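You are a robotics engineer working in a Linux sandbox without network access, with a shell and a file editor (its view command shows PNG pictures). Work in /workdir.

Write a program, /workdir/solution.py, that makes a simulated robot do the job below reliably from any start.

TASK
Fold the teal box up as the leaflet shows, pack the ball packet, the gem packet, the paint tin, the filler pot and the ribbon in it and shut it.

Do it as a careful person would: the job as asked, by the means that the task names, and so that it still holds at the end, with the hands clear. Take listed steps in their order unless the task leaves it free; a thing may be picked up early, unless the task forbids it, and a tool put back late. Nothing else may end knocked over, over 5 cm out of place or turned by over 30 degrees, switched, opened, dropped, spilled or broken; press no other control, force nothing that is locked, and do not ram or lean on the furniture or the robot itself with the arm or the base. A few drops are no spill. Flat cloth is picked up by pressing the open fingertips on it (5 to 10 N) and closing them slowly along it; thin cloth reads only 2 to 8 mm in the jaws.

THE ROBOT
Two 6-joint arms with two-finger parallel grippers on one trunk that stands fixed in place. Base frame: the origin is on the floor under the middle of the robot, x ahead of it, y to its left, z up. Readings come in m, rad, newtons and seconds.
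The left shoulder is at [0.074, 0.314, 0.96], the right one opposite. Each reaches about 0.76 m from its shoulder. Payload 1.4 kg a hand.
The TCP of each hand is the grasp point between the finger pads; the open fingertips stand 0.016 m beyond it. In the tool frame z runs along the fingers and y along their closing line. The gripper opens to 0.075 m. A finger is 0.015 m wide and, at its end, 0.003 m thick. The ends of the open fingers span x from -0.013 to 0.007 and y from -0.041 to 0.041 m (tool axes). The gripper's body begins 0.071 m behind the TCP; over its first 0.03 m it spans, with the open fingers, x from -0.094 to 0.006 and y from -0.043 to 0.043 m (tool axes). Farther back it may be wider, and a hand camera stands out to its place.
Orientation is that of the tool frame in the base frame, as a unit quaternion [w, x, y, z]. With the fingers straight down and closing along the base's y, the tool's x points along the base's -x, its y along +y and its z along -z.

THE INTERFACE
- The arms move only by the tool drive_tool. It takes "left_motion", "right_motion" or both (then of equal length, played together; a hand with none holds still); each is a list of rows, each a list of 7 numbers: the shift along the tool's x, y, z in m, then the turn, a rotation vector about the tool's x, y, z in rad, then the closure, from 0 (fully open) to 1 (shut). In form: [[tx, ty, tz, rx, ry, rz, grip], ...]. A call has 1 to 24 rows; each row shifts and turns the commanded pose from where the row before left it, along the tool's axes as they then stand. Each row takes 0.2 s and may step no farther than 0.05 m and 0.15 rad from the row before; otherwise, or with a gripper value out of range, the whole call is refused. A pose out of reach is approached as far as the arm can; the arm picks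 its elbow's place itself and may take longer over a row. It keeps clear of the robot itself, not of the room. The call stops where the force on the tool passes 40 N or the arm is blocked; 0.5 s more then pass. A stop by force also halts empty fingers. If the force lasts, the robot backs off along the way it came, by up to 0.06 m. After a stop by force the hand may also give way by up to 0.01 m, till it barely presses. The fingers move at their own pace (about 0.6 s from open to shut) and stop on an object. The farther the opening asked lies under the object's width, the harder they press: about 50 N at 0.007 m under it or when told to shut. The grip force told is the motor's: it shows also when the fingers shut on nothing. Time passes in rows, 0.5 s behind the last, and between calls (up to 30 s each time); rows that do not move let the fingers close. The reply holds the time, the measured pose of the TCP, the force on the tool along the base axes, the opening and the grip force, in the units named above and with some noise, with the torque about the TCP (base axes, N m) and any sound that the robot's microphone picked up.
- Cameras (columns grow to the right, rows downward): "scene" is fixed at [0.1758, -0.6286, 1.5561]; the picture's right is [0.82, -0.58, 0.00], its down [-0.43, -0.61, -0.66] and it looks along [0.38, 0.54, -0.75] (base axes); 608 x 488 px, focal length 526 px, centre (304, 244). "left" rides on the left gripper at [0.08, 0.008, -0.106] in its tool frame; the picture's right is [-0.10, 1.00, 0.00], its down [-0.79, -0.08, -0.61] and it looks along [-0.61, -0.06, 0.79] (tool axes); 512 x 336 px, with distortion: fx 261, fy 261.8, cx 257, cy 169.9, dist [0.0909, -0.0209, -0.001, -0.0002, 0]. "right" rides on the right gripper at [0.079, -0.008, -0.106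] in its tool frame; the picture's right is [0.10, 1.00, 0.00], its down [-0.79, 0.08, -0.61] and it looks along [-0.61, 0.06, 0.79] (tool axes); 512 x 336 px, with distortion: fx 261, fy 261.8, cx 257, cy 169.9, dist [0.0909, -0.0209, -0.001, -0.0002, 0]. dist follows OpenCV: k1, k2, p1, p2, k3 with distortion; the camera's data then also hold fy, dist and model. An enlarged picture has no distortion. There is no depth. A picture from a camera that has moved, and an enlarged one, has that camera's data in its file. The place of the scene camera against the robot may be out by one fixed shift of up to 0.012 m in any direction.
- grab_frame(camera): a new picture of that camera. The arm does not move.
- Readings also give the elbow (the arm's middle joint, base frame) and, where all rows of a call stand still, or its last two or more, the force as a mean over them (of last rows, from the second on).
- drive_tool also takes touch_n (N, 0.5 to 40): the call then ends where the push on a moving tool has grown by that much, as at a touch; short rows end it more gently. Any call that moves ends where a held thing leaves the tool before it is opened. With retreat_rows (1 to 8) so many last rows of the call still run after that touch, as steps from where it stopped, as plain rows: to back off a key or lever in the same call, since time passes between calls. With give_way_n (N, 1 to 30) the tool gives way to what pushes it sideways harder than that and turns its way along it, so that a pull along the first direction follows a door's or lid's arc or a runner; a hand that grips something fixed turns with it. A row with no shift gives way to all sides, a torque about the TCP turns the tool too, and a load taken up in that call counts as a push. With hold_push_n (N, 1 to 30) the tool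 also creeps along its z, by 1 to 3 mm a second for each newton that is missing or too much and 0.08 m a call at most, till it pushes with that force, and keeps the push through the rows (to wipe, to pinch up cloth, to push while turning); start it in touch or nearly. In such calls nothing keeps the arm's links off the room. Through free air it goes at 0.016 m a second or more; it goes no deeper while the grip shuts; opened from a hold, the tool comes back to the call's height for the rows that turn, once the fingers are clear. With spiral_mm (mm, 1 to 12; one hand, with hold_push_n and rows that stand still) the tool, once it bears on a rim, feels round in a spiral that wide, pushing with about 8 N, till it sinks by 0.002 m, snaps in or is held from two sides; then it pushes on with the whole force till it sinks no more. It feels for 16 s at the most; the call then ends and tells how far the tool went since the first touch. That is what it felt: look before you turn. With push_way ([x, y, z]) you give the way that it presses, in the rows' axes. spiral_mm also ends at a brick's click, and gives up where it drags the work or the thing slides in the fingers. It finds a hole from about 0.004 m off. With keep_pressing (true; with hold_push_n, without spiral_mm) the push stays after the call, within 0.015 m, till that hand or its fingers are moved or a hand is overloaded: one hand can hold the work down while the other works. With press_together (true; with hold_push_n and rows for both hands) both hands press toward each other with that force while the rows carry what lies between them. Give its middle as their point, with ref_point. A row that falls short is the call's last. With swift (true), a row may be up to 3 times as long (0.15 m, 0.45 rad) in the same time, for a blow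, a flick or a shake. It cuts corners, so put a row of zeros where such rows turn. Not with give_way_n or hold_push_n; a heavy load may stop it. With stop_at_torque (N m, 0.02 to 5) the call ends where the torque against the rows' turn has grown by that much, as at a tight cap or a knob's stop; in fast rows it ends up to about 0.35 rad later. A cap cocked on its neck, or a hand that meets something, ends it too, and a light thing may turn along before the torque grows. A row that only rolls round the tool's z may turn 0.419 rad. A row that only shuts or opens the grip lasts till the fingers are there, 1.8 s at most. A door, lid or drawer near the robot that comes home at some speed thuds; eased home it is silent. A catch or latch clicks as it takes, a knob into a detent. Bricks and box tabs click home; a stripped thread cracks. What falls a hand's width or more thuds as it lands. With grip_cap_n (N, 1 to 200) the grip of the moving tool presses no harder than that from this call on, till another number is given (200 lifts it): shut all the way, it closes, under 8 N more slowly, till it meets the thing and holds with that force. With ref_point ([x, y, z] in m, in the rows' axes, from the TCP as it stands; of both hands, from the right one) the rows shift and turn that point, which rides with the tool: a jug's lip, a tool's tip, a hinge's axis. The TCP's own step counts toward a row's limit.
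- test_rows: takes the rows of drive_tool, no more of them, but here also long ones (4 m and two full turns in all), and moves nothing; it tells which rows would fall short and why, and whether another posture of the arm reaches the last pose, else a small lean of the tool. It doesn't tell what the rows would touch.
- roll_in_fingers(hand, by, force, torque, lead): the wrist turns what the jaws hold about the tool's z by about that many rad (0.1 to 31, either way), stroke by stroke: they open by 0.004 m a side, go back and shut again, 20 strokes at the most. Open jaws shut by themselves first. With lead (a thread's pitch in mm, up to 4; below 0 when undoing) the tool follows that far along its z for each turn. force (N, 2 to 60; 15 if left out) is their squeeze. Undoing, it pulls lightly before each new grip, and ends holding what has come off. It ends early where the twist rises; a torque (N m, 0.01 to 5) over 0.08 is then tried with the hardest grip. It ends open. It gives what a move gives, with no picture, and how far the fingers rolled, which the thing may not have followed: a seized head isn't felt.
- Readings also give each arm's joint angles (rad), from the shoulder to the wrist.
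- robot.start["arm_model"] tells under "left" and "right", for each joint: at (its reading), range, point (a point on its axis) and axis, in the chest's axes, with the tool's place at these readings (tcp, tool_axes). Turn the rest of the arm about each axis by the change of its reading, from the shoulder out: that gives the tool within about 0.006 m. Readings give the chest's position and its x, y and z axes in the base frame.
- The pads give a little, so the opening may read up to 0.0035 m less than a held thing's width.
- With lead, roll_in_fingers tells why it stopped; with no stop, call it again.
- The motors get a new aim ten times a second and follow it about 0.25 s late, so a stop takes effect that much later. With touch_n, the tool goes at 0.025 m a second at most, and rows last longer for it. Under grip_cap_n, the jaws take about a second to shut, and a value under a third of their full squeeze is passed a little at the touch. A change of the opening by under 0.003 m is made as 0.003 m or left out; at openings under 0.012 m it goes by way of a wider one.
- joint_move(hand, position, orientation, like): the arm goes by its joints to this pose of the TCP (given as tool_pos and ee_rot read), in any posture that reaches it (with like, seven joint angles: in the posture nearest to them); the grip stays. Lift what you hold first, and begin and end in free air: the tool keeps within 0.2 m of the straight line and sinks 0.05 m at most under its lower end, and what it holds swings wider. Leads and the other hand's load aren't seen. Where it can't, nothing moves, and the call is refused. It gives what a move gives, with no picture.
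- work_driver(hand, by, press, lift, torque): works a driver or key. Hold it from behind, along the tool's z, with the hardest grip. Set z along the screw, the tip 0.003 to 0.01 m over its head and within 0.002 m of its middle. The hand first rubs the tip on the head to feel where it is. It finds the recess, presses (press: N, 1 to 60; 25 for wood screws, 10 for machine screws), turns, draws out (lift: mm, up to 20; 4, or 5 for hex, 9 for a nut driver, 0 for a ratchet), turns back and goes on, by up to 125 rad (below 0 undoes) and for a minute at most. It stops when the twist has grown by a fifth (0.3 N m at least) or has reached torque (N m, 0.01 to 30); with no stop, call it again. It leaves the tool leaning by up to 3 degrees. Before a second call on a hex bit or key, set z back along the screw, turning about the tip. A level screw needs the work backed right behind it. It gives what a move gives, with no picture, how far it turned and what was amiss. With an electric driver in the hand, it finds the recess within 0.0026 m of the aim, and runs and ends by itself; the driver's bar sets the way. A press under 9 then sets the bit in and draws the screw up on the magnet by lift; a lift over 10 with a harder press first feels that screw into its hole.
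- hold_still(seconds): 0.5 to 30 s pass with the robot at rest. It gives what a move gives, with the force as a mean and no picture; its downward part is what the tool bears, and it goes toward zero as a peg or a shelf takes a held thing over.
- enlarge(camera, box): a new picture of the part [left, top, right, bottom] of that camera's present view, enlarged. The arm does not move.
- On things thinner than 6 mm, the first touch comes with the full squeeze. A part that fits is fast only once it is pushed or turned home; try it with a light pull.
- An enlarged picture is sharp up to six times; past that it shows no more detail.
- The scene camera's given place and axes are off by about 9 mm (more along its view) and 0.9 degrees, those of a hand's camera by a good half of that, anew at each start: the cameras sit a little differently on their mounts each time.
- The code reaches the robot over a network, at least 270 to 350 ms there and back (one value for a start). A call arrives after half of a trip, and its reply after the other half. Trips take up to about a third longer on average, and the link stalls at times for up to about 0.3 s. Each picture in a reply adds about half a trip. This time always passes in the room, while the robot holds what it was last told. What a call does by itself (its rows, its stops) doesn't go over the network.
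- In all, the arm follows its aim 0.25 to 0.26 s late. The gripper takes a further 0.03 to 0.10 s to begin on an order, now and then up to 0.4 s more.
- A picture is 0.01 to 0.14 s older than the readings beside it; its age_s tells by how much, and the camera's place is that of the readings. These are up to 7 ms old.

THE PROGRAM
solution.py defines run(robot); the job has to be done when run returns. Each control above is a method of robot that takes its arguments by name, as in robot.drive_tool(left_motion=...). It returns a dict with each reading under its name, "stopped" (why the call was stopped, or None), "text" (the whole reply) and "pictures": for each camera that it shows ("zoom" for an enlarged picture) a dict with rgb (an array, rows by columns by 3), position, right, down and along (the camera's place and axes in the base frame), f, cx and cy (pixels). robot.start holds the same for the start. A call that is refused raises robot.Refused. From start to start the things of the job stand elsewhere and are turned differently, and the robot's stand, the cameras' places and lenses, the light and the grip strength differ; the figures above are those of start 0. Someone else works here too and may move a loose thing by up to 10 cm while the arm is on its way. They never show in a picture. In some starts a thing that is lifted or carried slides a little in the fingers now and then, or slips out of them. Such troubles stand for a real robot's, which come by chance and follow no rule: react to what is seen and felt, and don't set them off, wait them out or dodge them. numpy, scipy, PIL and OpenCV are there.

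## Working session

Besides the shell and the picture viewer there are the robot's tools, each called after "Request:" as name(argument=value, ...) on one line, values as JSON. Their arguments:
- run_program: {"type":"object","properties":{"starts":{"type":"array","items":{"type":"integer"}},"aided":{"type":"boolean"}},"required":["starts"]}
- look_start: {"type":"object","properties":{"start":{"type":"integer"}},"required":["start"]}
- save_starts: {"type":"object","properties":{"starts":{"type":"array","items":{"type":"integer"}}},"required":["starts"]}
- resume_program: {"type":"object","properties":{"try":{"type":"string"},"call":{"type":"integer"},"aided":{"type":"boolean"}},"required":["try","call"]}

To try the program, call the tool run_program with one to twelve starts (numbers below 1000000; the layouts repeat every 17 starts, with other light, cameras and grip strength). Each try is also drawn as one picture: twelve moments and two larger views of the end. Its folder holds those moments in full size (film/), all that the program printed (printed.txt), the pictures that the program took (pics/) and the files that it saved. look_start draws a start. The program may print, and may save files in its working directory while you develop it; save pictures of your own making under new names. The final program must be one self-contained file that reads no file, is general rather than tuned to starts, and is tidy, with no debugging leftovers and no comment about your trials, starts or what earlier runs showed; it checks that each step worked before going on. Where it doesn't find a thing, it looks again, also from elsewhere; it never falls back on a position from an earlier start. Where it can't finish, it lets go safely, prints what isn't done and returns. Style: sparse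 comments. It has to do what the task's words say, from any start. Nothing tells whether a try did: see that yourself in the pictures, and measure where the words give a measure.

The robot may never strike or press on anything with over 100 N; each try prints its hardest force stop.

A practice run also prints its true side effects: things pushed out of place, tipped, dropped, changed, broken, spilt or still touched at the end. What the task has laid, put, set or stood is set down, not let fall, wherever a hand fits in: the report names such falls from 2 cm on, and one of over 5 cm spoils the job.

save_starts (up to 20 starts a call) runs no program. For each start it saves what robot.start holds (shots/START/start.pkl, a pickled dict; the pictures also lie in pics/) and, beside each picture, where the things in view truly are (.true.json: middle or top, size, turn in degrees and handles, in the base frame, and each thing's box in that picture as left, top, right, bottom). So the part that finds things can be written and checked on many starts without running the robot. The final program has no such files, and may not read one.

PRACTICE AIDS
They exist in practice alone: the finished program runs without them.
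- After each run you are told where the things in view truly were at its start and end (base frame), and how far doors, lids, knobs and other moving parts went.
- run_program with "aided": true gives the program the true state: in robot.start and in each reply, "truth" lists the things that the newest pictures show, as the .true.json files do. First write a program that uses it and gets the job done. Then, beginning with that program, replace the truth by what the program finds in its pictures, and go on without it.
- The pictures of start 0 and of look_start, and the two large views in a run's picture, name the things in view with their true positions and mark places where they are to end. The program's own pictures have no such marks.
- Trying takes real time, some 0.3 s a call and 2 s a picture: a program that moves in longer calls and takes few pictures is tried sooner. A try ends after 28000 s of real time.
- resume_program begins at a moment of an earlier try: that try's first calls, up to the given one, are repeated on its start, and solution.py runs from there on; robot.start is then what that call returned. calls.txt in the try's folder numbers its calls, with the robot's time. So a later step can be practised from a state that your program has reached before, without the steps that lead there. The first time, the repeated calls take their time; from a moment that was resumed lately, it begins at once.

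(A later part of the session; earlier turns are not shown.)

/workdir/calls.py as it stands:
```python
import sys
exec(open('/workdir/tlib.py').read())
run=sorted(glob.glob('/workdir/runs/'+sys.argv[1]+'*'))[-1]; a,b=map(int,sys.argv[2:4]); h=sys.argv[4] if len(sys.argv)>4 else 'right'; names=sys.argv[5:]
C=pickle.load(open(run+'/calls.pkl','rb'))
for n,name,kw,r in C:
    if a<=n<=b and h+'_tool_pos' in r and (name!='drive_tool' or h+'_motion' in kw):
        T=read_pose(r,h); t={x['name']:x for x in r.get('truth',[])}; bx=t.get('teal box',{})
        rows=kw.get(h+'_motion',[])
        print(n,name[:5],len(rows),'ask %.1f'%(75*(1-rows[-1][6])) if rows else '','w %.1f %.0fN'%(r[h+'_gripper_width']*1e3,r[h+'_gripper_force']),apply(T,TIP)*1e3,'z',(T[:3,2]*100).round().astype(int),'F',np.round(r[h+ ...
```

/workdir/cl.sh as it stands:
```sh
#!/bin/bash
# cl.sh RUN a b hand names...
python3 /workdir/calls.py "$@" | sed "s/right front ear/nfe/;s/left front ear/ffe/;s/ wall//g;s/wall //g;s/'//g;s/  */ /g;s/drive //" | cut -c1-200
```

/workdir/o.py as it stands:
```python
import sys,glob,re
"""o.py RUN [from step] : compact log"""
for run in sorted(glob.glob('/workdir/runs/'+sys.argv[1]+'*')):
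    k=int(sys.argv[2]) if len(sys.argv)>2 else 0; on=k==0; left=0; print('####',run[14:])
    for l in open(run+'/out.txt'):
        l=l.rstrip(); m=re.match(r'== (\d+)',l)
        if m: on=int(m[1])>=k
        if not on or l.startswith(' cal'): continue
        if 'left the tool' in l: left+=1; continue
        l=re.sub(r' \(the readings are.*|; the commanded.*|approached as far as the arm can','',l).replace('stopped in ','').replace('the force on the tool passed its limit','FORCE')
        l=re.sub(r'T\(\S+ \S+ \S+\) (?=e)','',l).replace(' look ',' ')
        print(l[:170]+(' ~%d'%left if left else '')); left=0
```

```bash
cd /workdir; python3 o.py 068 4 | cut -c1-150 | awk '/^####/{n=0} {n++; if(n<48) print}'
```

```text
#### 068_start12
== 4 the front wall #283 t=614
 #306 l n146 0.82 e(-0 -6 0.1 z0.2) front 46/45 nfe 82/86
== 5 the wall's top #306 t=660
 #337 r n122 0.92 e(-3 -4 -0.8 z0.7) front 37/37 top 51/50
== 6 the inner wall #337 t=722
  #356 down 7 0.7796226662999268 T(0.408 -0.024 0) front 90 top 67 inner 50 near 89 nfe 91 nbe 88 far 92 ffe 104
  #357 down 14 0.7445610806482491 T(0.407 -0.024 0) front 89 top 93 inner 65 near 89 nfe 90 nbe 88 far 90 ffe 90
  #372 dragged 14 28 T(0.411 -0.023 1) front 90 top 76 inner 105 near 88 nfe 90 nbe 88 far 89 ffe 90 ~4
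  #373 dragged 18 36 T(0.411 -0.023 1) front 90 top 78 inner 103 near 88 nfe 90 nbe 88 far 89 ffe 90
  #376 roll_over T(0.412 -0.023 0) front 90 top 78 inner 101 near 89 nfe 90 nbe 88 ffe 90 fbe 87
 #384 r n99 0.82 UNSHOWN e(2 -7 -1.8 z0.9) front 72/90 top 51/78 inner 44/101 nfe 82/90
 #388 r n84 0.98 UNSHOWN e(-8 -5 -0.9 z-0.0) front 88/90 top 51/78 inner 72/101 near 81/89 nfe 81/90 far 80/89 ffe 82/90
 #390 r n129 0.93 UNSHOWN e(-5 -5 -0.9 z-0.8) front 89/90 top 51/78 inner 110/101 near 84/89 nfe 81/90 far 82/89 ffe 82/90
 #392 r n186 0.82 UNSHOWN e(1 -7 -1.1 z-0.4) front 89/90 top 51/78 inner 67/101 nfe 82/90 far 79/89 ffe 82/90
 #393 s n255 0.80 UNSHOWN e(-2 -6 -0.8 z0.8) front 90/90 top 51/78 inner 0/101 near 78/89 nfe 82/90 far 79/89 ffe 81/90
 #395 r n171 0.65 e(1 -7 -1.1 z-2.1) front 89/90 top 51/78 inner 40/101 near 82/89 nfe 81/90 ffe 82/90
  ! #422 heard: click, click
  #422 dragged 14 28 T(0.404 -0.027 1) front 90 top 82 inner 99 near 89 nfe 90 nbe 88 far 89 ffe 90
  ! #424 left hand out of reach, : row 1 (row 1: the arm can't take that pose from this posture; short by 0.0 m and 0.052 rad)
Trouble with the inner wall: the arm can't reach the pose
== 7 the back wall #433 t=914
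 #436 r n53 0.98 BAD e(1 -3 -0.4 z0.0)
 #440 r n60 0.92 BAD e(2 -2 -0.4 z0.9)
 #457 r n71 0.89 UNSHOWN e(2 -2 0.1 z-0.0) back 0/30
 #460 r n161 0.91 e(-1 -5 -0.1 z0.4) back 28/30
== 8 the wings and the flap #460 t=980
 #500 r n182 0.76 UNSHOWN e(-0 -3 -0.5 z0.6) back -0/? fw -4/0
 #502 r n156 0.96 UNSHOWN e(-1 -4 -0.8 z0.9) back -1/? fw 7/?
 #504 r n214 0.82 UNSHOWN e(-2 -2 -0.5 z-0.4) back 5/? fw 72/?
 #506 r n190 0.94 e(-3 -5 -0.6 z1.5) back -0/? fw -2/?
 #524 r n107 0.91 e(-0 -5 -0.6 z0.8) back 0/? fw 18/19
 #541 r n94 0.87 e(-0 -6 -0.3 z0.8) back 1/? fw 76/76
 #559 r n166 0.91 e(-1 -7 -0.7 z0.3) back 1/? fw 93/93
 #576 r n109 0.92 e(-0 -6 -0.3 z0.9) back -1/? nw 18/21
 #597 r n100 0.95 e(-1 -4 -0.4 z1.0) back -0/? nw 68/68 ~1
 #616 r n106 0.96 e(-1 -7 -0.7 z0.3) back 1/? nw 90/90
 #633 r n168 0.90 e(-0 -6 -0.3 z-1.7) back 1/? flap -1/1
 #649 r n169 0.90 e(-1 -5 -0.3 z-1.3) back 1/? flap -1/1
 #664 r n167 0.88 e(-1 -5 -0.7 z-1.1) back 1/? flap 1/1
 #679 r n167 0.87 e(-1 -6 -0.9 z-1.2) back 1/? flap 0/1
 #694 r n170 0.87 e(-1 -6 -0.1 z-1.3) back 1/? flap 1/1
 #709 r n169 0.91 e(-0 -5 -0.3 z-1.0) back 1/? flap 1/1
 #725 r n166 0.88 e(-1 -5 -0.4 z-1.4) back 1/? flap 1/1
 #742 r n164 0.87 e(-1 -6 -0.6 z-1.3) back 2/? flap 1/1
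 #758 r n169 0.88 e(-1 -6 -0.7 z-1.2) back 2/? flap 1/1
 #775 r n168 0.87 e(-1 -6 -0.9 z-1.2) back 2/? flap 1/1
#### 068_start3
== 4 the front wall #294 t=638
 #329 l n148 0.94 UNSHOWN e(13 -13 -0.5 z-0.1) front 42/38 top 1/6 nfe 79/84
 #330 s n284 0.97 e(8 -8 -0.5 z-0.0) front 36/38 top 1/6 nfe 79/84
 #331 s n285 0.97 e(8 -8 -0.5 z-0.1) front 36/38 top 1/6 nfe 79/84
Trouble with the front wall: the box can't be made out
 #339 r n143 0.95 UNSHOWN e(9 -9 -0.1 z-0.8) front 41/38 top 1/6
 #342 r n100 0.89 e(8 -8 -0.2 z-0.2) front 41/38 top 1/6
 #366 l n154 0.92 e(12 -9 -0.2 z0.8) front 44/40 top 1/7 nfe 80/86
== 5 the wall's top #366 t=788
 #386 r n116 0.95 e(7 -7 -0.4 z-0.5) front 36/36 top 56/55
== 6 the inner wall #386 t=836
  #407 down 7 0.7912052461440947 T(0.368 -0.181 0 tilt1) front 91 top 64 inner 43 near 89 nfe 99 nbe 88 far 92 ffe 114 fbe 87
  #408 down 14 0.7925784420127 T(0.368 -0.181 0 tilt1) front 91 top 64 inner 44 near 89 nfe 95 nbe 88 far 92 ffe 113 fbe 87
  #409 down 21 0.7933003818558256 T(0.368 -0.181 0 tilt1) front 91 top 62 inner 48 near 89 nfe 94 nbe 88 far 92 ffe 112 fbe 87
  #410 down 28 0.7932443713093266 T(0.368 -0.181 0 tilt1) front 91 top 60 inner 53 near 89 nfe 95 nbe 88 far 92 ffe 110 fbe 87
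  ! #422 heard: click, click ~3
  #426 roll_over T(0.367 -0.183 -1 tilt1) front 90 top 80 inner 99 near 89 nfe 90 nbe 88 far 89 ffe 90 fbe 87
== 7 the back wall #434 t=923
  ! #443 row 24 (right hand): the arm was blocked
Trouble with the back wall: row 24 (right hand): the arm was blocked
 #451 r n149 0.78 e(10 -5 -0.8 z-0.7) back 17/19 lid 1/-2
  ! #457 row 24 (right hand): the arm was blocked
Trouble with the back wall: row 24 (right hand): the arm was blocked
== 8 the wings and the flap #463 t=987
 #474 r n188 0.83 e(9 -8 -1.0 z-0.1) back 18/?
 #491 r n169 0.82 e(8 -7 -0.9 z0.0) back 21/? fw -1/0
 #508 r n180 0.85 e(8 -7 -0.9 z-0.1) front 93/90 back 21/? fw -2/0
  ! #518 row 11 (right hand): the arm was blocked (hand on something outside)
Trouble with the wings and the flap: row 11 (right hand): the arm was blocked (hand on something outside)
 #538 r n160 0.82 e(9 -8 -0.3 z-0.2) front 93/90 back 21/? fw 7/8
 #555 r n166 0.77 UNSHOWN e(8 -6 -1.2 z-1.4) back 0/? fw -3/14
 #557 r n155 0.99 UNSHOWN e(8 -7 -1.2 z-1.2) back -0/? fw 8/14
 #559 r n190 0.83 UNSHOWN e(8 -6 -1.1 z-1.1) back -1/? fw 26/?
 #561 r n197 0.99 e(4 -7 -0.8 z1.3) back -0/0 fw 12/?
 #584 r n82 0.90 e(9 -9 -0.9 z0.4) back 1/3 fw 79/80 ~1
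  ! #598 row 7 (right hand): the arm was blocked (hand on something outside)
Trouble with the wings and the flap: row 7 (right hand): the arm was blocked (hand on something outside)
 #609 r n94 0.96 UNSHOWN e(8 -5 0.0 z-0.1) front 93/90 back 0/0 fw 64/?
 #611 r n138 0.96 e(8 -7 -0.4 z-0.9) back -0/0 fw 90/91
 #651 r n132 0.98 e(9 -9 -0.6 z-0.6) back -1/0 nw 11/15
 #668 r n113 0.96 e(10 -9 -0.7 z-0.7) back -1/0 nw 25/29
 #695 r n101 0.96 e(10 -9 -0.7 z-0.8) back -0/2 nw 79/79 ~5
 #713 r n98 0.97 e(10 -11 -0.6 z-0.7) back 1/? nw 90/91
 #731 r n161 0.93 e(8 -10 -0.6 z-0.6) back 1/? flap 0/0
 #748 r n135 0.92 e(8 -10 -0.9 z-0.6) back 2/? flap 19/19
 #771 r n123 0.92 e(10 -10 -1.3 z-1.4) back 7/? flap 41/40 ~3
#### 068_start5
== 4 the front wall #392 t=864
 #415 l n175 0.96 e(17 -4 -0.1 z0.6) front 51/50 nfe 81/87
== 5 the wall's top #415 t=912
 #446 r n105 0.86 e(11 -4 0.3 z-0.3) front 40/40 top 56/56
== 6 the inner wall #446 t=976
  #466 down 7 0.7824291247584965 T(0.375 -0.043 -1) front 90 top 64 inner 51 near 89 nfe 92 nbe 87 far 92 ffe 107 fbe 88
  #467 down 14 0.7814485461384495 T(0.375 -0.043 -1) front 91 top 62 inner 55 near 89 nfe 94 nbe 87 far 92 ffe 106 fbe 88
  #468 down 21 0.7451027411208976 T(0.375 -0.042 0) front 89 top 94 inner 61 near 90 nfe 90 nbe 87 far 90 ffe 90 fbe 88
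  #481 dragged 14 28 T(0.377 -0.044 0) front 90 top 80 inner 100 near 89 nfe 90 nbe 87 far 89 ffe 90 fbe 88 ~2
  ! #482 heard: click, click
  #482 dragged 18 36 T(0.377 -0.044 0) front 90 top 80 inner 100 near 89 nfe 90 nbe 87 far 89 ffe 90 fbe 88
  #485 roll_over T(0.377 -0.045 0) front 90 top 80 inner 99 near 89 nfe 90 nbe 87 far 89 ffe 90 fbe 88
== 7 the back wall #493 t=1064
 #511 r n67 0.89 UNSHOWN e(18 -3 -0.5 z-0.0) back 0/30
 #513 r n160 0.93 e(15 -4 -0.6 z-0.4) back 29/30
== 8 the wings and the flap #513 t=1104
 #541 r n162 0.88 UNSHOWN e(14 -1 0.0 z-0.2) back 0/? fw -9/1
 #543 r n164 0.93 UNSHOWN e(13 -2 -0.5 z0.0) back -1/0 fw 5/1
 #545 r n211 0.86 UNSHOWN e(13 -1 -0.1 z-0.8) back -0/0 fw -0/?
 #547 r n191 0.95 e(11 -3 -0.2 z1.1) back -0/0 fw -1/?
 #566 r n124 0.77 e(16 -6 -0.1 z0.4) back 0/0 fw -1/0
 #582 r n113 0.74 UNSHOWN e(14 -5 -1.0 z-0.6) back 0/0 fw 3/13
 #584 r n143 0.88 UNSHOWN e(13 -4 -0.6 z-0.3) back -0/0 fw 10/13
 #586 r n168 0.79 UNSHOWN e(12 -1 -0.6 z-0.8) back 0/0 fw 12/13
 #588 r n170 1.00 e(10 -3 -0.5 z1.4) back 0/0 fw 11/13
 #607 r n110 0.80 e(16 -6 -0.6 z0.2) back 1/0 fw 29/30
 #628 r n100 0.81 e(15 -6 0.1 z0.5) back 1/1 fw 79/80 ~2
 #645 r n108 0.63 e(14 -6 0.0 z-0.3) back 1/0 fw 92/92
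 #662 r n119 0.92 e(15 -5 -0.3 z0.4) back -1/0 nw 0/2
 #677 r n126 0.95 e(14 -5 0.4 z0.3) back -1/0 nw 1/1
 #692 r n126 0.88 e(14 -4 0.4 z0.1) back -1/0 nw 2/1
 #709 r n124 0.91 e(13 -3 0.1 z0.5) back -1/0 nw 2/1
 #725 r n109 0.92 e(14 -4 0.6 z0.5) back -1/0 nw 0/1
 #740 r n119 0.96 e(15 -4 0.1 z0.5) back -1/0 nw 1/1
 #755 r n119 0.95 e(15 -5 -0.5 z0.6) back -1/0 nw 2/2 fw 89/92
 #772 r n112 0.93 e(14 -5 0.4 z0.7) back -1/0 nw 0/1 fw 89/92
 #789 r n112 0.94 e(15 -5 -0.0 z0.5) back -1/0 nw 1/1 fw 89/92
 #806 r n126 0.97 e(15 -6 -0.3 z0.5) back -1/0 nw 2/0 fw 89/92
 #823 r n114 0.96 e(15 -5 -0.5 z0.6) back -1/0 nw 1/0 fw 89/92
Trouble with the wings and the flap: the near wing panel doesn't stay up
 #848 r n84 0.91 UNSHOWN e(16 -1 0.3 z-0.0) front 93/90 back 0/0 nw -4/1 fw 89/92
 #850 r n117 0.93 UNSHOWN e(13 -4 0.4 z-0.1) back -2/0 nw 3/1
 #852 r n188 0.77 e(14 -3 0.7 z-0.4) back -1/0 nw -0/1 fw 88/92
 #854 r n60 0.91 BAD e(16 -3 0.4 z0.1) fw 88/92
 #867 r n56 0.88 BAD e(17 -2 -0.2 z-1.0)
 #897 r n114 0.93 e(15 -4 -0.5 z0.3) back -1/0 nw 11/15 fw 88/92
#### 068_start7
== 4 the front wall #276 t=603
 #299 l n149 0.97 UNSHOWN e(5 -12 -1.1 z0.0) front 44/42 nfe 81/86 far 80/77
 #302 l n187 0.92 e(2 -12 -1.2 z1.5) front 41/42 far 80/77
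== 5 the wall's top #302 t=657
 #333 r n121 0.89 e(-1 -9 -0.8 z0.4) front 36/36 top 54/53
== 6 the inner wall #333 t=722
  #353 down 7 0.7816819599718986 T(0.386 -0.022 0) front 91 top 52 inner 64 near 89 nfe 99 nbe 87 far 92 ffe 109
  #354 down 14 0.7808937365930968 T(0.386 -0.022 0) front 91 top 51 inner 68 near 89 nfe 97 nbe 87 far 92 ffe 107
  #355 down 21 0.7453509631370973 T(0.386 -0.022 0) front 89 top 92 inner 69 near 89 nfe 90 nbe 87 far 89 ffe 90
  ! #370 heard: click, click ~4
  #370 dragged 14 28 T(0.391 -0.023 0) front 90 top 81 inner 99 near 89 nfe 90 nbe 87 far 89 ffe 90
  #373 roll_over T(0.390 -0.023 0) front 90 top 81 inner 98 near 89 nfe 90 nbe 87 ffe 90 fbe 87
== 7 the back wall #381 t=809
 #385 r n50 0.93 BAD e(4 -9 -0.3 z0.0)
 #401 r n50 0.93 BAD e(4 -7 -0.4 z-0.0) back 0/30
 #404 r n155 0.91 e(3 -11 -0.7 z0.2) back 29/30
== 8 the wings and the flap #404 t=865
 #434 r n160 0.90 UNSHOWN e(1 -8 -1.0 z0.3) back 0/? fw -10/0
 #436 r n153 0.91 UNSHOWN e(1 -9 -1.4 z0.2) back -2/? fw 8/?
 #438 r n223 0.91 UNSHOWN e(1 -8 -1.1 z-0.2) back -1/? fw 0/?
 #440 r n189 0.96 e(-1 -9 -1.2 z1.7) back -0/? fw -1/?
 #457 r n118 0.94 e(3 -13 -1.3 z1.4) back 0/? fw 9/10
 #474 r n123 0.90 e(3 -13 -1.1 z0.7) back 1/? fw 28/27
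 #495 r n95 0.93 e(2 -11 -1.1 z1.0) back 1/? fw 79/79 ~1
 #512 r n173 0.95 e(3 -12 -0.6 z-0.1) back 1/? fw 92/93
 #531 r n98 0.84 UNSHOWN e(4 -10 -0.6 z-0.0) back -0/? nw -4/20
 #533 r n134 0.96 UNSHOWN e(3 -11 -0.8 z-0.4) back 0/? nw 14/20
 #535 r n182 0.77 e(2 -12 -0.9 z0.9) back 1/? nw 20/20
 #558 r n95 0.95 e(3 -10 -0.4 z0.4) back -0/? nw 56/56 ~1
 #576 r n97 0.96 e(3 -12 -0.8 z-0.4) back 1/? nw 93/93
 #593 r n161 0.96 e(2 -11 -0.8 z-0.5) back 1/? flap 1/1
 #610 r n159 0.95 e(2 -11 -0.8 z-0.2) back 1/? flap 1/1
 #626 r n159 0.95 e(2 -11 -0.9 z-0.4) back 1/? flap -0/1
 #643 r n162 0.96 e(1 -11 -1.1 z-0.2) back 1/? flap 1/0
 #660 r n160 0.96 e(1 -11 -1.3 z-0.1) back 1/? flap 1/1
 #677 r n161 0.94 e(1 -11 -1.3 z-0.3) back 1/? flap 1/1
 #693 r n162 0.95 e(1 -11 -1.3 z-0.3) back 2/? flap 0/1
 #709 r n158 0.94 e(0 -10 -1.4 z-0.4) back 2/? flap 3/3
 #726 r n161 0.94 e(1 -10 -0.4 z-0.6) back 2/? flap 3/4
 #741 r n154 0.95 e(1 -11 -0.7 z-0.6) back 2/? flap 4/6
 #758 r n150 0.93 e(1 -11 -0.7 z-0.1) back 2/? flap 4/6
Trouble with the wings and the flap: the flap panel doesn't stay up
 #781 r n79 0.94 UNSHOWN e(5 -8 -0.7 z0.2) back 0/2 flap -4/?
 #783 r n128 0.90 UNSHOWN e(2 -14 -1.0 z-0.7) back 2/2 flap 27/23
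 #785 r n236 0.91 e(2 -12 -0.9 z-0.3) back 2/2 flap 24/23
 #787 r n60 0.95 BAD e(6 -9 -0.9 z0.2)
```

```bash
cd /workdir && ./cl.sh 068_start12 617 650 right "lid flap" "lid" "back wall" | cut -c1-130; echo; ./cl.sh 068_start5 646 678 right "right lid wing" "lid" "back wall" | cut -c1-130;  ./cl.sh 068_start3 732 748 right "lid flap" "lid" "back wall" | cut -c1-130
```

```text
617 21 ask 75.0 w 74.8 0N [ 419.6 -369.1 828.8] z [ 0 2 -100] F [2 1 0] [0.424, -0.027, 0.741] {lid flap: 0.7, lid: -0.8}
619 2 ask 51.9 w 51.8 0N [ 419.3 -358.2 772.4] z [ 0 8 -100] F [-1 0 1] [0.424, -0.027, 0.741] {lid flap: 0.7, lid: -0.8}
620 1 ask 51.9 w 51.8 0N [ 417.8 -356.8 768.9] z [ -1 9 -100] F [-2 1 1] [0.424, -0.027, 0.741] {lid flap: 0.7, lid: -0.8}
621 2 ask 51.9 w 51.8 0N [ 417.6 -356.5 742.8] z [ -1 9 -100] F [-1 0 1] [0.424, -0.027, 0.741] {lid flap: 0.7, lid: -0.8}
622 2 ask 51.9 w 51.6 0N [ 418.1 -356.5 741.5] z [ -1 9 -100] F [0 0 4] [0.424, -0.027, 0.741] {lid flap: 0.7, lid: -0.8}
623 7 ask 51.9 w 51.6 0N [ 417.2 -356.3 738.2] z [ -2 7 -100] F [ 0 0 27] [0.424, -0.027, 0.742] {lid flap: 0.7, lid: -0.8}
624 6 ask 38.0 w 49.7 7N [ 416.8 -355.2 737.9] z [ -2 7 -100] F [ 0 -2 26] [0.424, -0.028, 0.742] {lid flap: 0.7, lid: -0.9}
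625 3 ask 45.7 w 46.7 7N [ 417.4 -355.4 738.2] z [ -2 7 -100] F [ 1 -1 28] [0.424, -0.029, 0.742] {lid flap: 0.7, lid: -1.1}
626 11 ask 45.7 w 44.0 0N [ 417.1 -347. 751.8] z [ 0 -55 -83] F [-1 -5 28] [0.424, -0.029, 0.743] 1 {lid flap: 0.7, lid: -0.0}
627 hold_ 0 w 44.0 0N [ 417.1 -346.9 751.8] z [ 0 -55 -83] F [ 0 -4 27] [0.424, -0.029, 0.743] 1 {lid flap: 0.7, lid: -0.0}
628 7 ask 75.0 w 73.7 0N [ 417.5 -359.1 762.6] z [ 0 -58 -82] F [-1 -2 17] [0.424, -0.029, 0.743] 1 {lid flap: 0.7, lid: -0.0}
629 9 ask 75.0 w 74.8 0N [ 415.6 -366.9 744.2] z [ -1 2 -100] F [-4 1 1] [0.424, -0.028, 0.741] {lid flap: 0.7, lid: -1.1}
630 1 ask 75.0 w 74.8 0N [ 415.7 -367.7 744.2] z [ -1 2 -100] F [-3 0 1] [0.424, -0.028, 0.741] {lid flap: 0.7, lid: -1.1}
631 4 ask 75.0 w 74.8 0N [ 415.2 -367.8 818.4] z [ -2 2 -100] F [-1 0 -2] [0.424, -0.028, 0.741] {lid flap: 0.7, lid: -1.1}
632 1 ask 75.0 w 74.8 0N [ 418.9 -368.7 823.6] z [ -1 2 -100] F [3 0 0] [0.424, -0.028, 0.741] {lid flap: 0.7, lid: -1.1}
634 2 ask 51.9 w 51.6 0N [ 417. -358.9 771.8] z [ -1 9 -100] F [0 0 0] [0.424, -0.028, 0.741] {lid flap: 0.7, lid: -1.1}
635 1 ask 51.9 w 51.6 0N [ 416.9 -358. 769.1] z [ -1 9 -100] F [1 0 0] [0.424, -0.028, 0.741] {lid flap: 0.7, lid: -1.1}
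636 2 ask 51.9 w 51.6 0N [ 416.5 -358. 742.6] z [ -1 9 -100] F [-1 0 3] [0.424, -0.028, 0.741] {lid flap: 0.7, lid: -1.1}
637 1 ask 51.9 w 51.6 0N [ 415.6 -358.1 742.3] z [ -1 9 -100] F [2 0 1] [0.424, -0.028, 0.741] {lid flap: 0.7, lid: -1.1}
638 2 ask 51.9 w 51.6 0N [ 415.6 -357.6 741.4] z [ -1 9 -100] F [-2 1 7] [0.424, -0.028, 0.741] {lid flap: 0.7, lid: -1.1}
639 7 ask 51.9 w 51.3 0N [ 414.9 -357.8 738.4] z [ -2 6 -100] F [-2 1 26] [0.424, -0.028, 0.742] {lid flap: 0.7, lid: -1.1}
640 6 ask 38.0 w 49.4 5N [ 415.3 -356.5 738.5] z [ -2 7 -100] F [ 0 -1 27] [0.424, -0.029, 0.742] {lid flap: 0.7, lid: -1.2}
641 3 ask 45.4 w 46.2 5N [ 415.5 -356.4 738.5] z [ -2 7 -100] F [-1 0 27] [0.425, -0.03, 0.742] {lid flap: 0.7, lid: -1.3}
642 11 ask 45.4 w 44.0 0N [ 414.5 -348.2 751.9] z [ 0 -56 -83] F [-1 -4 26] [0.425, -0.03, 0.742] {lid flap: 0.7, lid: -1.3}
643 hold_ 0 w 44.0 0N [ 414.5 -348.1 751.9] z [ 0 -56 -83] F [-1 -3 26] [0.425, -0.03, 0.742] {lid flap: 0.7, lid: -1.3}
644 7 ask 75.0 w 73.7 0N [ 415.8 -360.9 762.8] z [ -1 -58 -81] F [ 2 -1 16] [0.425, -0.03, 0.742] {lid flap: 0.7, lid: -1.3}
645 9 ask 75.0 w 74.8 0N [ 414.8 -367.5 744.6] z [ -1 2 -100] F [-4 1 2] [0.425, -0.029, 0.741] {lid flap: 0.7, lid: -1.4}
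646 1 ask 75.0 w 74.8 0N [ 415.1 -368.2 744.7] z [ -1 2 -100] F [-1 1 1] [0.425, -0.029, 0.741] {lid flap: 0.7, lid: -1.4}
647 4 ask 75.0 w 74.8 0N [ 413.6 -368.9 818.6] z [ -2 2 -100] F [-4 2 -2] [0.425, -0.029, 0.741] {lid flap: 0.7, lid: -1.4}
648 1 ask 75.0 w 74.8 0N [ 415.8 -369.6 822.5] z [ -2 2 -100] F [-1 0 0] [0.425, -0.029, 0.741] {lid flap: 0.7, lid: -1.4}
650 2 ask 51.9 w 51.6 0N [ 418. -357.3 772.3] z [ 0 9 -100] F [0 1 2] [0.425, -0.029, 0.741] {lid flap: 0.7, lid: -1.4}

646 20 ask 75.0 w 74.9 0N [ 270.4 -297.4 826.6] z [-10 -1 -99] F [ 1 -1 1] [0.378, -0.051, 0.741] {right lid wing: 0.8, lid: -0.3,
648 2 ask 55.2 w 55.0 0N [ 281.2 -294.7 769.3] z [ -3 0 -100] F [ 0 -1 2] [0.378, -0.051, 0.741] {right lid wing: 0.8, lid: -0.3, 
649 1 ask 55.2 w 55.0 0N [ 278.2 -295.2 766.3] z [ -5 -1 -100] F [-1 -1 -1] [0.378, -0.051, 0.741] {right lid wing: 0.8, lid: -0.3
650 2 ask 55.2 w 55.0 0N [ 278.7 -294.9 740.6] z [ -4 -1 -100] F [ 2 -1 -1] [0.378, -0.051, 0.741] {right lid wing: 0.8, lid: -0.3
651 2 ask 55.2 w 55.0 1N [ 279.3 -295.6 738.5] z [ -4 -1 -100] F [-2 1 10] [0.378, -0.051, 0.742] {right lid wing: 0.8, lid: -0.4,
652 7 ask 55.2 w 55.0 0N [ 275.6 -295.6 737.2] z [ -6 -1 -100] F [ 0 2 31] [0.378, -0.051, 0.742] {right lid wing: 0.8, lid: -0.5,
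653 6 ask 41.2 w 50.6 8N [ 275.1 -295.3 736.7] z [ -6 -1 -100] F [-4 1 29] [0.377, -0.052, 0.742] {right lid wing: 0.8, lid: 0.0, 
654 3 ask 46.6 w 47.4 4N [ 276.6 -295. 737. ] z [ -6 -1 -100] F [-2 0 29] [0.377, -0.052, 0.742] {right lid wing: 0.8, lid: 0.0, b
655 11 ask 46.6 w 45.4 0N [ 290.6 -292.4 767.6] z [-66 -2 -75] F [-7 0 18] [0.377, -0.052, 0.742] {right lid wing: 1.5, lid: 0.0, 
656 hold_ 0 w 45.4 0N [ 290.7 -292.4 767.7] z [-66 -2 -75] F [-4 1 18] [0.377, -0.052, 0.742] {right lid wing: 1.5, lid: 0.0, back
657 7 ask 75.0 w 73.9 0N [ 279.9 -292.3 777.2] z [-68 -1 -74] F [ 0 2 16] [0.377, -0.052, 0.742] {right lid wing: 1.5, lid: 0.0, b
658 9 ask 75.0 w 74.9 0N [ 268.5 -295.9 744.3] z [-12 -1 -99] F [ 0 -2 0] [0.377, -0.052, 0.741] {right lid wing: 1.5, lid: -0.2, 
659 1 ask 75.0 w 74.9 0N [ 267.4 -296.1 744.6] z [-11 -1 -99] F [1 0 1] [0.377, -0.052, 0.741] {right lid wing: 1.5, lid: -0.2, ba
660 4 ask 75.0 w 74.9 0N [ 267.9 -295.4 820.9] z [-11 -1 -99] F [-1 0 -3] [0.377, -0.052, 0.741] {right lid wing: 1.5, lid: -0.2, 
661 1 ask 75.0 w 74.9 0N [ 269.1 -295.2 822.5] z [-11 -1 -99] F [ 1 0 -1] [0.377, -0.052, 0.741] {right lid wing: 1.5, lid: -0.2, 
663 2 ask 55.2 w 55.0 0N [ 279.5 -295.3 771.9] z [ -4 0 -100] F [-2 -1 2] [0.377, -0.052, 0.741] {right lid wing: 1.5, lid: -0.2, 
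664 1 ask 55.2 w 55.0 0N [ 277.3 -296.4 768.7] z [ -4 -1 -100] F [ 1 -1 1] [0.377, -0.052, 0.741] {right lid wing: 1.5, lid: -0.2,
665 2 ask 55.2 w 55.0 0N [ 277. -295.4 742.2] z [ -3 -1 -100] F [1 0 1] [0.377, -0.052, 0.741] {right lid wing: 1.5, lid: -0.2, ba
666 2 ask 55.2 w 55.0 0N [ 276.1 -296.3 738.5] z [ -4 -1 -100] F [-3 0 10] [0.377, -0.052, 0.742] {right lid wing: 1.4, lid: -0.3,
667 7 ask 55.2 w 55.0 0N [ 274.3 -295.2 738. ] z [ -5 -1 -100] F [-1 0 28] [0.377, -0.052, 0.742] {right lid wing: 1.4, lid: -0.5,
668 6 ask 41.3 w 50.6 7N [ 272.7 -295.6 737.2] z [ -6 -1 -100] F [-5 1 29] [0.377, -0.052, 0.742] {right lid wing: 1.4, lid: 0.0, 
669 3 ask 46.6 w 47.4 5N [ 274.1 -295.5 737.5] z [ -6 -1 -100] F [-4 1 29] [0.377, -0.052, 0.742] {right lid wing: 1.4, lid: 0.0, 
670 11 ask 46.6 w 45.4 0N [ 287.7 -292.9 767.7] z [-66 -2 -75] F [-4 2 16] [0.377, -0.052, 0.742] {right lid wing: 1.4, lid: 0.0, 
671 hold_ 0 w 45.4 0N [ 287.9 -292.8 767.6] z [-66 -2 -75] F [-5 1 17] [0.377, -0.052, 0.742] {right lid wing: 1.4, lid: 0.0, back
672 7 ask 75.0 w 73.6 0N [ 277.3 -292.8 777. ] z [-67 -1 -74] F [ 2 1 15] [0.377, -0.052, 0.742] {right lid wing: 1.4, lid: 0.0, b
673 9 ask 75.0 w 74.6 0N [ 267.7 -296.4 745.6] z [-11 -2 -99] F [ 3 0 -2] [0.377, -0.052, 0.741] {right lid wing: 1.4, lid: -0.2, 
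674 1 ask 75.0 w 74.6 0N [ 266.9 -296.2 745.1] z [-11 -2 -99] F [ 1 -1 -1] [0.377, -0.052, 0.741] {right lid wing: 1.4, lid: -0.2,
675 4 ask 75.0 w 74.6 0N [ 265.9 -295.2 816.7] z [-11 -2 -99] F [ 1 -1 -2] [0.377, -0.052, 0.741] {right lid wing: 1.4, lid: -0.2,
676 1 ask 75.0 w 74.6 0N [ 267.2 -295.7 819.7] z [-11 -2 -99] F [-1 0 -1] [0.377, -0.052, 0.741] {right lid wing: 1.4, lid: -0.2, 
678 2 ask 55.2 w 55.4 0N [ 276.6 -295.4 770.3] z [ -3 -1 -100] F [ 0 -1 3] [0.377, -0.052, 0.741] {right lid wing: 1.4, lid: -0.2,
732 2 ask 51.9 w 51.5 0N [ 342.1 -507.3 776.3] z [ -4 10 -99] F [-3 3 1] [0.359, -0.184, 0.741] {lid flap: 0.5, lid: -1.3, back: 1
733 1 ask 51.9 w 51.5 0N [ 344.1 -506. 771.4] z [ -4 10 -99] F [-2 0 1] [0.359, -0.184, 0.741] {lid flap: 0.5, lid: -1.3, back: 1.
734 2 ask 51.9 w 51.5 0N [ 344.1 -506.4 744.4] z [ -4 10 -99] F [-1 0 0] [0.359, -0.184, 0.742] {lid flap: 0.5, lid: -1.4, back: 1
735 1 ask 51.9 w 51.5 0N [ 344. -504.5 744.4] z [ -4 11 -99] F [ 2 -3 -1] [0.359, -0.184, 0.742] {lid flap: 0.5, lid: -1.4, back: 
736 1 ask 51.9 w 51.5 0N [ 343.5 -505.3 744.5] z [ -4 11 -99] F [0 0 0] [0.359, -0.184, 0.742] {lid flap: 0.5, lid: -1.4, back: 1.
737 2 ask 51.9 w 51.5 0N [ 344.2 -505.4 743.7] z [ -4 11 -99] F [ 3 -3 3] [0.359, -0.184, 0.742] {lid flap: 0.5, lid: -1.4, back: 
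738 7 ask 51.9 w 51.3 0N [ 343.8 -505.5 741.1] z [ -4 8 -100] F [ 1 -1 27] [0.359, -0.184, 0.742] {lid flap: 0.5, lid: -1.4, back:
739 6 ask 38.0 w 46.1 8N [ 344.5 -503.4 741. ] z [ -4 9 -100] F [ 0 -3 25] [0.359, -0.186, 0.742] 1 {lid flap: 0.5, lid: -1.4, bac
740 3 ask 42.1 w 45.7 24N [ 344.3 -503.2 740.9] z [ -4 9 -100] F [ 0 -3 26] [0.359, -0.186, 0.742] 1 {lid flap: 0.5, lid: -1.4, ba
741 11 ask 42.1 w 42.7 5N [ 345. -500.6 752.8] z [ -3 -55 -83] F [-2 -4 22] [0.359, -0.186, 0.744] 2 {lid flap: 39.1, lid: -0.0, b
742 hold_ 0 w 42.7 4N [ 345. -500.5 752.8] z [ -3 -55 -84] F [ 0 -5 22] [0.359, -0.186, 0.744] 2 {lid flap: 39.1, lid: -0.0, back:
743 7 ask 75.0 w 73.8 0N [ 345.2 -513.5 763.3] z [ -3 -58 -81] F [ 0 -2 14] [0.359, -0.186, 0.743] 1 {lid flap: 18.6, lid: -0.5, b
744 9 ask 75.0 w 74.6 0N [ 342.5 -514.5 749. ] z [ -4 4 -100] F [-5 4 2] [0.359, -0.185, 0.741] {lid flap: 18.6, lid: -1.5}
745 1 ask 75.0 w 74.6 0N [ 342.9 -515.3 748.8] z [ -4 4 -100] F [0 2 0] [0.359, -0.185, 0.741] {lid flap: 18.6, lid: -1.5}
746 4 ask 75.0 w 74.6 0N [ 344. -515.7 825.1] z [ -5 4 -100] F [1 0 0] [0.359, -0.185, 0.741] {lid flap: 18.6, lid: -1.5}
747 1 ask 75.0 w 74.6 0N [ 345.2 -516.6 827.2] z [ -5 4 -100] F [-1 1 0] [0.359, -0.185, 0.741] {lid flap: 18.6, lid: -1.5}
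```

```bash
cd /workdir && ./cl.sh 068_start3 437 520 right "left lid wing" "back wall" "lid" | cut -c1-140 | awk 'NR<10 || (NR>24 && NR<48) || NR>58'; python3 o.py 068_start3 8 | tail -5;  python3 o.py 068_start3 0 | head -5
```

```text
437 13 ask 36.0 w 36.0 0N [ 280. -200.9 819.3] z [ -4 -21 -98] F [0 0 3] [0.364, -0.18, 0.742] {back: -0.0}
439 2 ask 36.0 w 36.0 0N [ 278.2 -207.5 772.5] z [ -4 -21 -98] F [1 1 1] [0.364, -0.18, 0.742] {back: -0.0, lid: -0.0}
440 1 ask 36.0 w 36.0 0N [ 277. -209. 767.7] z [ -4 -22 -97] F [0 0 1] [0.364, -0.18, 0.742] {back: -0.0, lid: -0.0}
441 1 ask 0.0 w 2.0 60N [ 277.8 -209. 767.7] z [ -4 -23 -97] F [1 0 1] [0.364, -0.18, 0.742] {back: -0.0, lid: -0.0}
442 1 ask 0.0 w 2.0 60N [ 277.8 -209. 767.7] z [ -4 -23 -97] F [1 0 1] [0.364, -0.18, 0.742] {back: -0.0, lid: -0.0}
443 24 ask 0.0 w 2.0 60N [ 290.1 -277.2 814.4] z [ 2 94 -34] F [-1 0 1] [0.365, -0.249, 0.829] 81 {back: 78.4, lid: 2.4}
444 joint 0 w 2.0 60N [ 290. -277.2 814.3] z [ 2 94 -34] F [0 1 1] [0.365, -0.249, 0.829] 81 {back: 78.4, lid: 2.4}
446 joint 0 w 2.0 60N [ 290.1 -277.1 814.4] z [ 2 94 -34] F [0 0 0] [0.365, -0.249, 0.829] 81 {back: 78.4, lid: 2.4}
447 1 ask 22.0 w 21.9 0N [ 290. -277.3 814.4] z [ 2 94 -34] F [0 0 0] [0.367, -0.186, 0.767] 17 {back: 19.0, lid: -2.0, left lid wing: 0.7}
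472 24 ask 75.0 w 75.0 0N [ 454.9 -390.8 872. ] z [ -1 1 -100] F [-2 0 0] [0.367, -0.187, 0.741] {left lid wing: 0.7, lid: -2.0, back: 21.6}
473 5 ask 75.0 w 75.0 0N [ 474.4 -404.2 866.3] z [ -4 1 -100] F [-2 1 1] [0.367, -0.187, 0.741] {left lid wing: 0.7, lid: -2.0}
475 2 ask 55.2 w 55.1 0N [ 459. -412.9 820.4] z [-11 2 -99] F [-4 1 0] [0.367, -0.187, 0.741] {left lid wing: 0.7, lid: -2.0, back: 21.6}
476 1 ask 55.2 w 55.1 0N [ 457.9 -413.8 816.5] z [-13 2 -99] F [-3 0 0] [0.367, -0.187, 0.741] {left lid wing: 0.7, lid: -2.0, back: 21.6}
477 6 ask 55.2 w 55.1 0N [ 459.8 -422.7 747.2] z [-12 2 -99] F [1 0 0] [0.367, -0.191, 0.767] 17 {left lid wing: 0.7, lid: -2.1, back: 21.4}
478 1 ask 55.2 w 55.1 0N [ 459.5 -421.4 745.3] z [-12 1 -99] F [-2 1 2] [0.367, -0.191, 0.768] 18 {left lid wing: 0.7, lid: -2.1, back: 21.4
479 1 ask 55.2 w 55.1 0N [ 458.8 -422.2 745.2] z [-12 1 -99] F [1 1 0] [0.367, -0.191, 0.769] 18 {left lid wing: 0.7, lid: -2.1, back: 21.4}
480 2 ask 55.2 w 54.9 0N [ 459.1 -421.1 741.1] z [-12 2 -99] F [-2 2 4] [0.367, -0.192, 0.771] 20 {left lid wing: 0.7, lid: -2.1, back: 21.4
481 7 ask 55.2 w 54.6 0N [ 455.6 -419.5 737.7] z [-12 3 -99] F [-1 1 27] [0.367, -0.192, 0.771] 20 {left lid wing: 0.7, lid: -2.1, back: 21.
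482 6 ask 41.3 w 50.2 6N [ 457. -420. 737.] z [-11 3 -99] F [ 2 0 26] [0.369, -0.194, 0.774] 22 {left lid wing: 0.7, lid: 0.0, back: 21.9}
483 3 ask 46.2 w 47.6 8N [ 456. -419.8 736.9] z [-11 3 -99] F [ 2 0 26] [0.369, -0.194, 0.774] 22 {left lid wing: 0.7, lid: 0.0, back: 21.9}
484 11 ask 46.2 w 45.6 0N [ 451.7 -418.8 747.3] z [ 55 -1 -84] F [ 4 -1 7] [0.369, -0.194, 0.774] 22 {left lid wing: 0.0, lid: -0.0, back: 2
485 hold_ 0 w 45.6 0N [ 451.6 -418.8 747.3] z [ 55 -1 -84] F [ 5 -2 7] [0.369, -0.194, 0.774] 22 {left lid wing: 0.0, lid: -0.0, back: 21.9}
486 7 ask 75.0 w 74.3 0N [ 462.9 -419.3 755.7] z [ 55 0 -84] F [ 1 0 10] [0.369, -0.194, 0.774] 22 {left lid wing: 0.1, lid: 0.0, back: 21.9
487 9 ask 75.0 w 75.0 0N [ 466.2 -421.6 746.1] z [ -5 1 -100] F [-4 0 2] [0.369, -0.192, 0.77] 19 {left lid wing: 0.1, lid: -1.0, back: 21.9
488 5 ask 75.0 w 75.0 0N [ 465.1 -413.8 788.6] z [ -5 1 -100] F [ 3 0 -1] [0.369, -0.187, 0.747] 4 {left lid wing: 0.1, lid: -1.1, back: 21.
489 4 ask 75.0 w 75.0 0N [ 467.8 -414.3 862.3] z [ -6 2 -100] F [-6 0 -2] [0.369, -0.187, 0.741] {left lid wing: 0.1, lid: -1.3}
490 1 ask 75.0 w 75.0 0N [ 468.5 -413.8 866. ] z [ -6 2 -100] F [ 0 0 -1] [0.369, -0.187, 0.741] {left lid wing: 0.1, lid: -1.3}
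492 2 ask 55.2 w 55.1 0N [ 462.2 -413.2 826.9] z [-12 2 -99] F [0 0 0] [0.369, -0.187, 0.741] {left lid wing: 0.1, lid: -1.3, back: 22.4}
493 1 ask 55.2 w 55.1 0N [ 462.1 -411.1 824.4] z [-11 2 -99] F [0 0 1] [0.369, -0.187, 0.741] {left lid wing: 0.1, lid: -1.3, back: 22.4}
494 6 ask 55.2 w 55.1 0N [ 462.5 -416.8 745.4] z [-11 2 -99] F [0 0 0] [0.369, -0.192, 0.77] 19 {left lid wing: 0.1, lid: -1.8, back: 22.4}
495 1 ask 55.2 w 55.1 0N [ 459. -421.1 743.1] z [-11 2 -99] F [ 1 1 -1] [0.369, -0.193, 0.771] 20 {left lid wing: 0.1, lid: -1.8, back: 22.4
496 1 ask 55.2 w 55.1 0N [ 457.9 -421.7 743.2] z [-12 2 -99] F [-2 1 -3] [0.369, -0.193, 0.771] 20 {left lid wing: 0.1, lid: -1.8, back: 22.
509 2 ask 55.2 w 54.7 0N [ 461.1 -411. 827.6] z [-11 2 -99] F [-5 2 0] [0.37, -0.187, 0.741] {left lid wing: 0.1, lid: -1.3, back: 22.8}
510 1 ask 55.2 w 54.7 0N [ 462.1 -410.4 824.2] z [-11 2 -99] F [ 1 -1 1] [0.37, -0.187, 0.741] {left lid wing: 0.1, lid: -1.3, back: 22.8}
511 6 ask 55.2 w 54.7 0N [ 463. -419.6 745.4] z [-11 2 -99] F [-1 0 1] [0.37, -0.193, 0.771] 20 {left lid wing: 0.1, lid: -1.7, back: 22.8}
512 1 ask 55.2 w 54.7 0N [ 461.4 -421.1 743.5] z [-12 2 -99] F [-2 1 1] [0.37, -0.193, 0.772] 21 {left lid wing: 0.1, lid: -1.7, back: 22.8}
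513 1 ask 55.2 w 54.7 0N [ 461.5 -420.9 743.6] z [-12 2 -99] F [0 0 0] [0.37, -0.193, 0.772] 21 {left lid wing: 0.1, lid: -1.7, back: 22.8}
514 2 ask 55.2 w 54.7 0N [ 461.8 -421.1 741. ] z [-11 2 -99] F [0 0 4] [0.369, -0.194, 0.773] 21 {left lid wing: 0.1, lid: -1.7, back: 22.8}
515 7 ask 55.2 w 54.6 0N [ 460.6 -418.6 738.3] z [-11 3 -99] F [-4 2 26] [0.369, -0.194, 0.774] 22 {left lid wing: 0.1, lid: -1.1, back: 22.
516 6 ask 41.3 w 46.4 22N [ 457.8 -418.5 737. ] z [-11 3 -99] F [ 3 0 25] [0.371, -0.195, 0.775] 23 {left lid wing: 0.1, lid: 0.0, back: 22.
517 3 ask 42.4 w 46.2 23N [ 457.4 -418.9 737. ] z [-11 3 -99] F [ 2 2 25] [0.371, -0.195, 0.775] 23 {left lid wing: 0.3, lid: 0.0, back: 22.
518 11 ask 42.4 w 42.3 0N [ 462.9 -420.5 752.2] z [ 57 -1 -82] F [1 0 1] [0.371, -0.193, 0.772] 21 {left lid wing: 7.7, lid: -1.3, back: 22.
519 joint 0 w 42.3 0N [ 459.8 -419.8 749.8] z [ 56 -1 -83] F [0 0 0] [0.371, -0.194, 0.773] 22 {left lid wing: 7.7, lid: -1.3, back: 22.6}
 #731 r n161 0.93 e(8 -10 -0.6 z-0.6) back 1/? flap 0/0
 #748 r n135 0.92 e(8 -10 -0.9 z-0.6) back 2/? flap 19/19
 #771 r n123 0.92 e(10 -10 -1.3 z-1.4) back 7/? flap 41/40 ~3
 #790 r n138 0.88 e(8 -9 -1.1 z-1.1) back 5/? flap 63/63
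== end #793 t=1671 T(0.355 -0.180 4) front 90 top 81 inner 98 flap 62 near 90 nfe 90 nbe 87 nw 91 far 89 ffe 90 fbe 86
#### 068_start3
== 0 finding the box #0 t=0
edge 0.20750000000000005 [0.4, -0.26, 0.0] [0.375, -0.185, 0.0]
== 1 the side walls #32 t=67
  ! #46 row 7 (right hand): the arm was blocked (hand on something outside)
```

View /workdir/runs/068_start3/film.png

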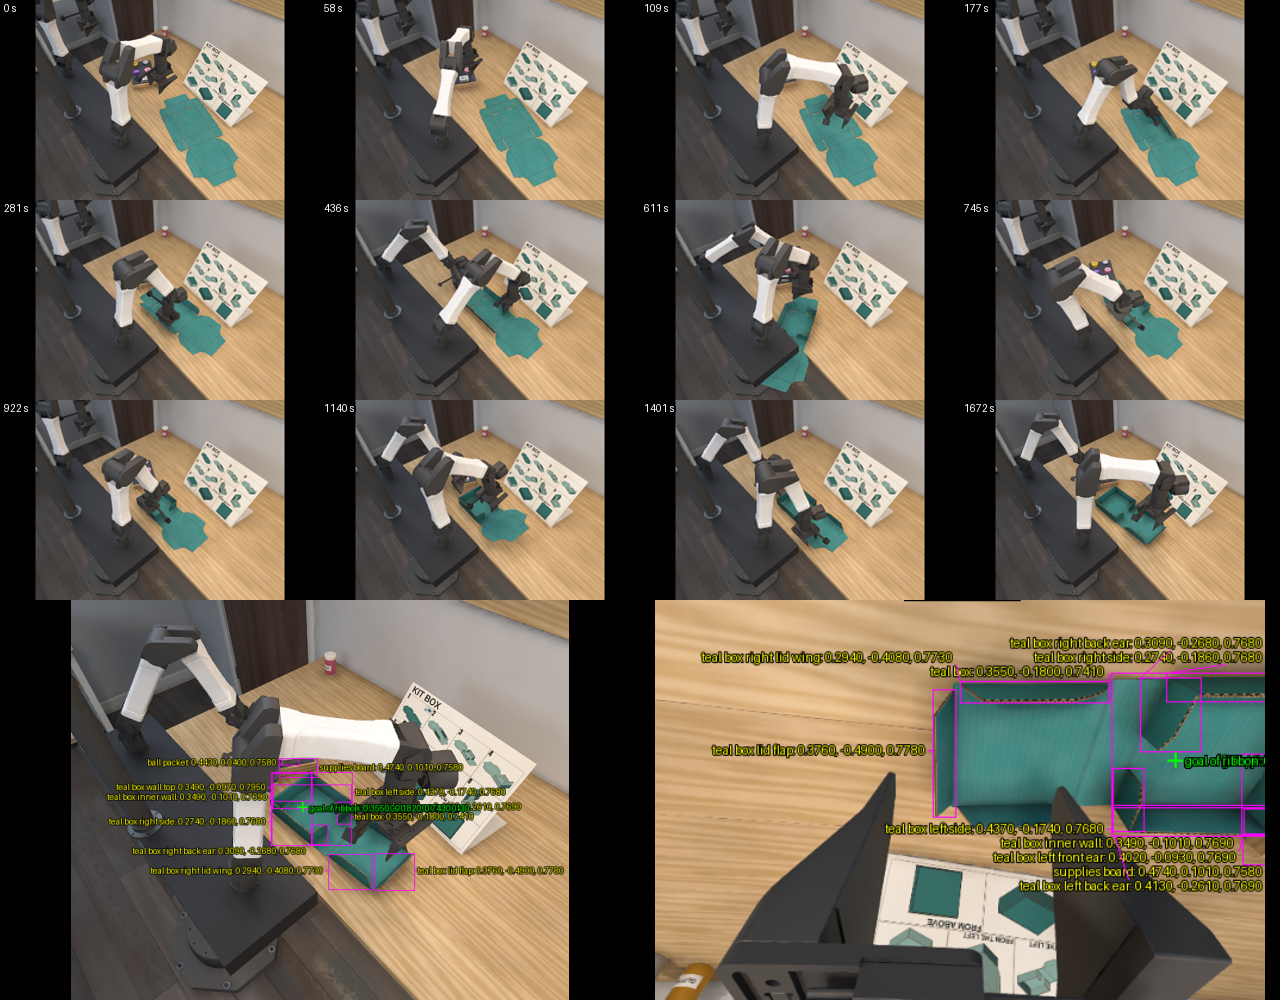

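```bash
cd /workdir && for s in 3 5; do python3 o.py 068_start$s 0 | sed '/== 4/q' | cut -c1-150; done
```

```text
#### 068_start3
== 0 finding the box #0 t=0
edge 0.20750000000000005 [0.4, -0.26, 0.0] [0.375, -0.185, 0.0]
== 1 the side walls #32 t=67
  ! #46 row 7 (right hand): the arm was blocked (hand on something outside)
Trouble with the side walls: row 7 (right hand): the arm was blocked (hand on something outside)
 #55 r n133 0.99 e(9 -7 -0.3 z-0.6) far 5/6
 #72 r n95 0.97 e(8 -10 -0.4 z-0.3) far 22/22
 #93 r n87 0.97 e(8 -10 -0.3 z0.4) far 80/79 ~2
 #127 r n157 0.91 e(10 -10 -0.2 z-1.5) near 18/20
Trouble with the side walls: the card isn't in the fingers ~1
 #147 r n102 0.98 e(9 -9 -0.2 z-0.1) near 37/36
 #166 r n102 0.97 e(8 -9 -1.0 z-0.3) near 75/74
== 2 gauging the left arm #179 t=348
== 3 the ears #194 t=393
 #213 r n120 0.90 e(6 -9 -1.2 z1.2) far 80/80 fbe 90/88
 #227 r n195 0.96 e(7 -8 -1.1 z0.1) near 74/74 nbe 88/88
 #241 r n114 0.93 e(5 -7 -0.8 z0.2) far 79/80 ffe 82/81
 #264 r n128 0.98 UNSHOWN e(7 -6 -0.7 z0.0) near 75/74 nfe 59/58
 #266 r n234 0.92 e(8 -5 -0.6 z-1.0) near 74/74 nfe 66/58
 #278 r n122 0.92 UNSHOWN e(7 -5 -0.8 z0.5) near 74/74 nfe 64/64
 #280 r n263 0.89 e(8 -4 -0.7 z-0.8) near 74/74 nfe 66/64
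 #292 r n181 0.90 T(0.276 -0.282 -60 tilt1) e(7 -6 -0.9 z1.1) near 74/74 nfe 80/79
== 4 the front wall #294 t=638
#### 068_start5
== 0 finding the box #0 t=0
edge 0.20750000000000005 [0.4, -0.17, 0.0] [0.39, -0.045, 0.0]
== 1 the side walls #36 t=85
 #55 r n96 0.94 e(16 -3 -0.0 z-0.1) far 18/18
 #76 r n97 0.93 e(15 -4 -0.9 z0.5) far 77/78 ~4
 #108 r n103 0.99 e(15 -3 0.4 z-0.8) near 0/0
 #123 r n107 0.99 e(15 -3 -0.3 z-0.7) near 1/1
 #140 r n107 0.98 e(15 -3 -0.1 z-0.8) near 1/1
 #157 r n105 0.99 e(15 -3 -0.4 z-0.8) near -0/0
  ! #163 row 2 (right hand): FORCE at 40 N
Trouble with the side walls: row 2 (right hand): FORCE at 40 N
 #172 r n113 1.00 e(14 -2 -0.2 z-0.9) near -0/0
 #187 r n109 0.98 e(14 -2 -0.1 z-1.0) near -0/0
 #202 r n103 0.98 e(15 -3 0.1 z-0.8) near -0/0
 #217 r n110 0.98 e(14 -3 0.2 z-1.0) near -0/0
 #232 r n100 0.95 e(15 -3 0.3 z-0.8) near -1/0
  ! #238 row 2 (right hand): FORCE at 40 N
Trouble with the side walls: row 2 (right hand): FORCE at 40 N
 #247 r n111 0.97 e(15 -3 0.4 z-0.8) near -0/0
 #262 r n99 0.99 e(15 -3 0.5 z-0.8) near 18/18
 #278 r n99 1.00 e(14 -4 0.2 z-0.4) near 66/66
 #297 r n104 0.91 e(14 -5 0.3 z-0.3) near 81/81
== 2 gauging the left arm #297 t=621
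 #313 l n140 0.95 BAD e(18 -8 0.5 z-1.5)
== 3 the ears #320 t=682
 #339 r n125 0.91 e(13 -4 -0.1 z1.3) far 78/78 fbe 89/88
 #353 r n247 0.91 e(13 -3 -0.3 z0.3) near 81/81 nbe 88/88
 #367 r n106 0.98 e(17 -1 -0.1 z1.1) far 78/78 ffe 81/80
 #390 r n211 0.93 e(13 -3 0.1 z0.6) near 82/82 nfe 81/81
== 4 the front wall #392 t=864
```

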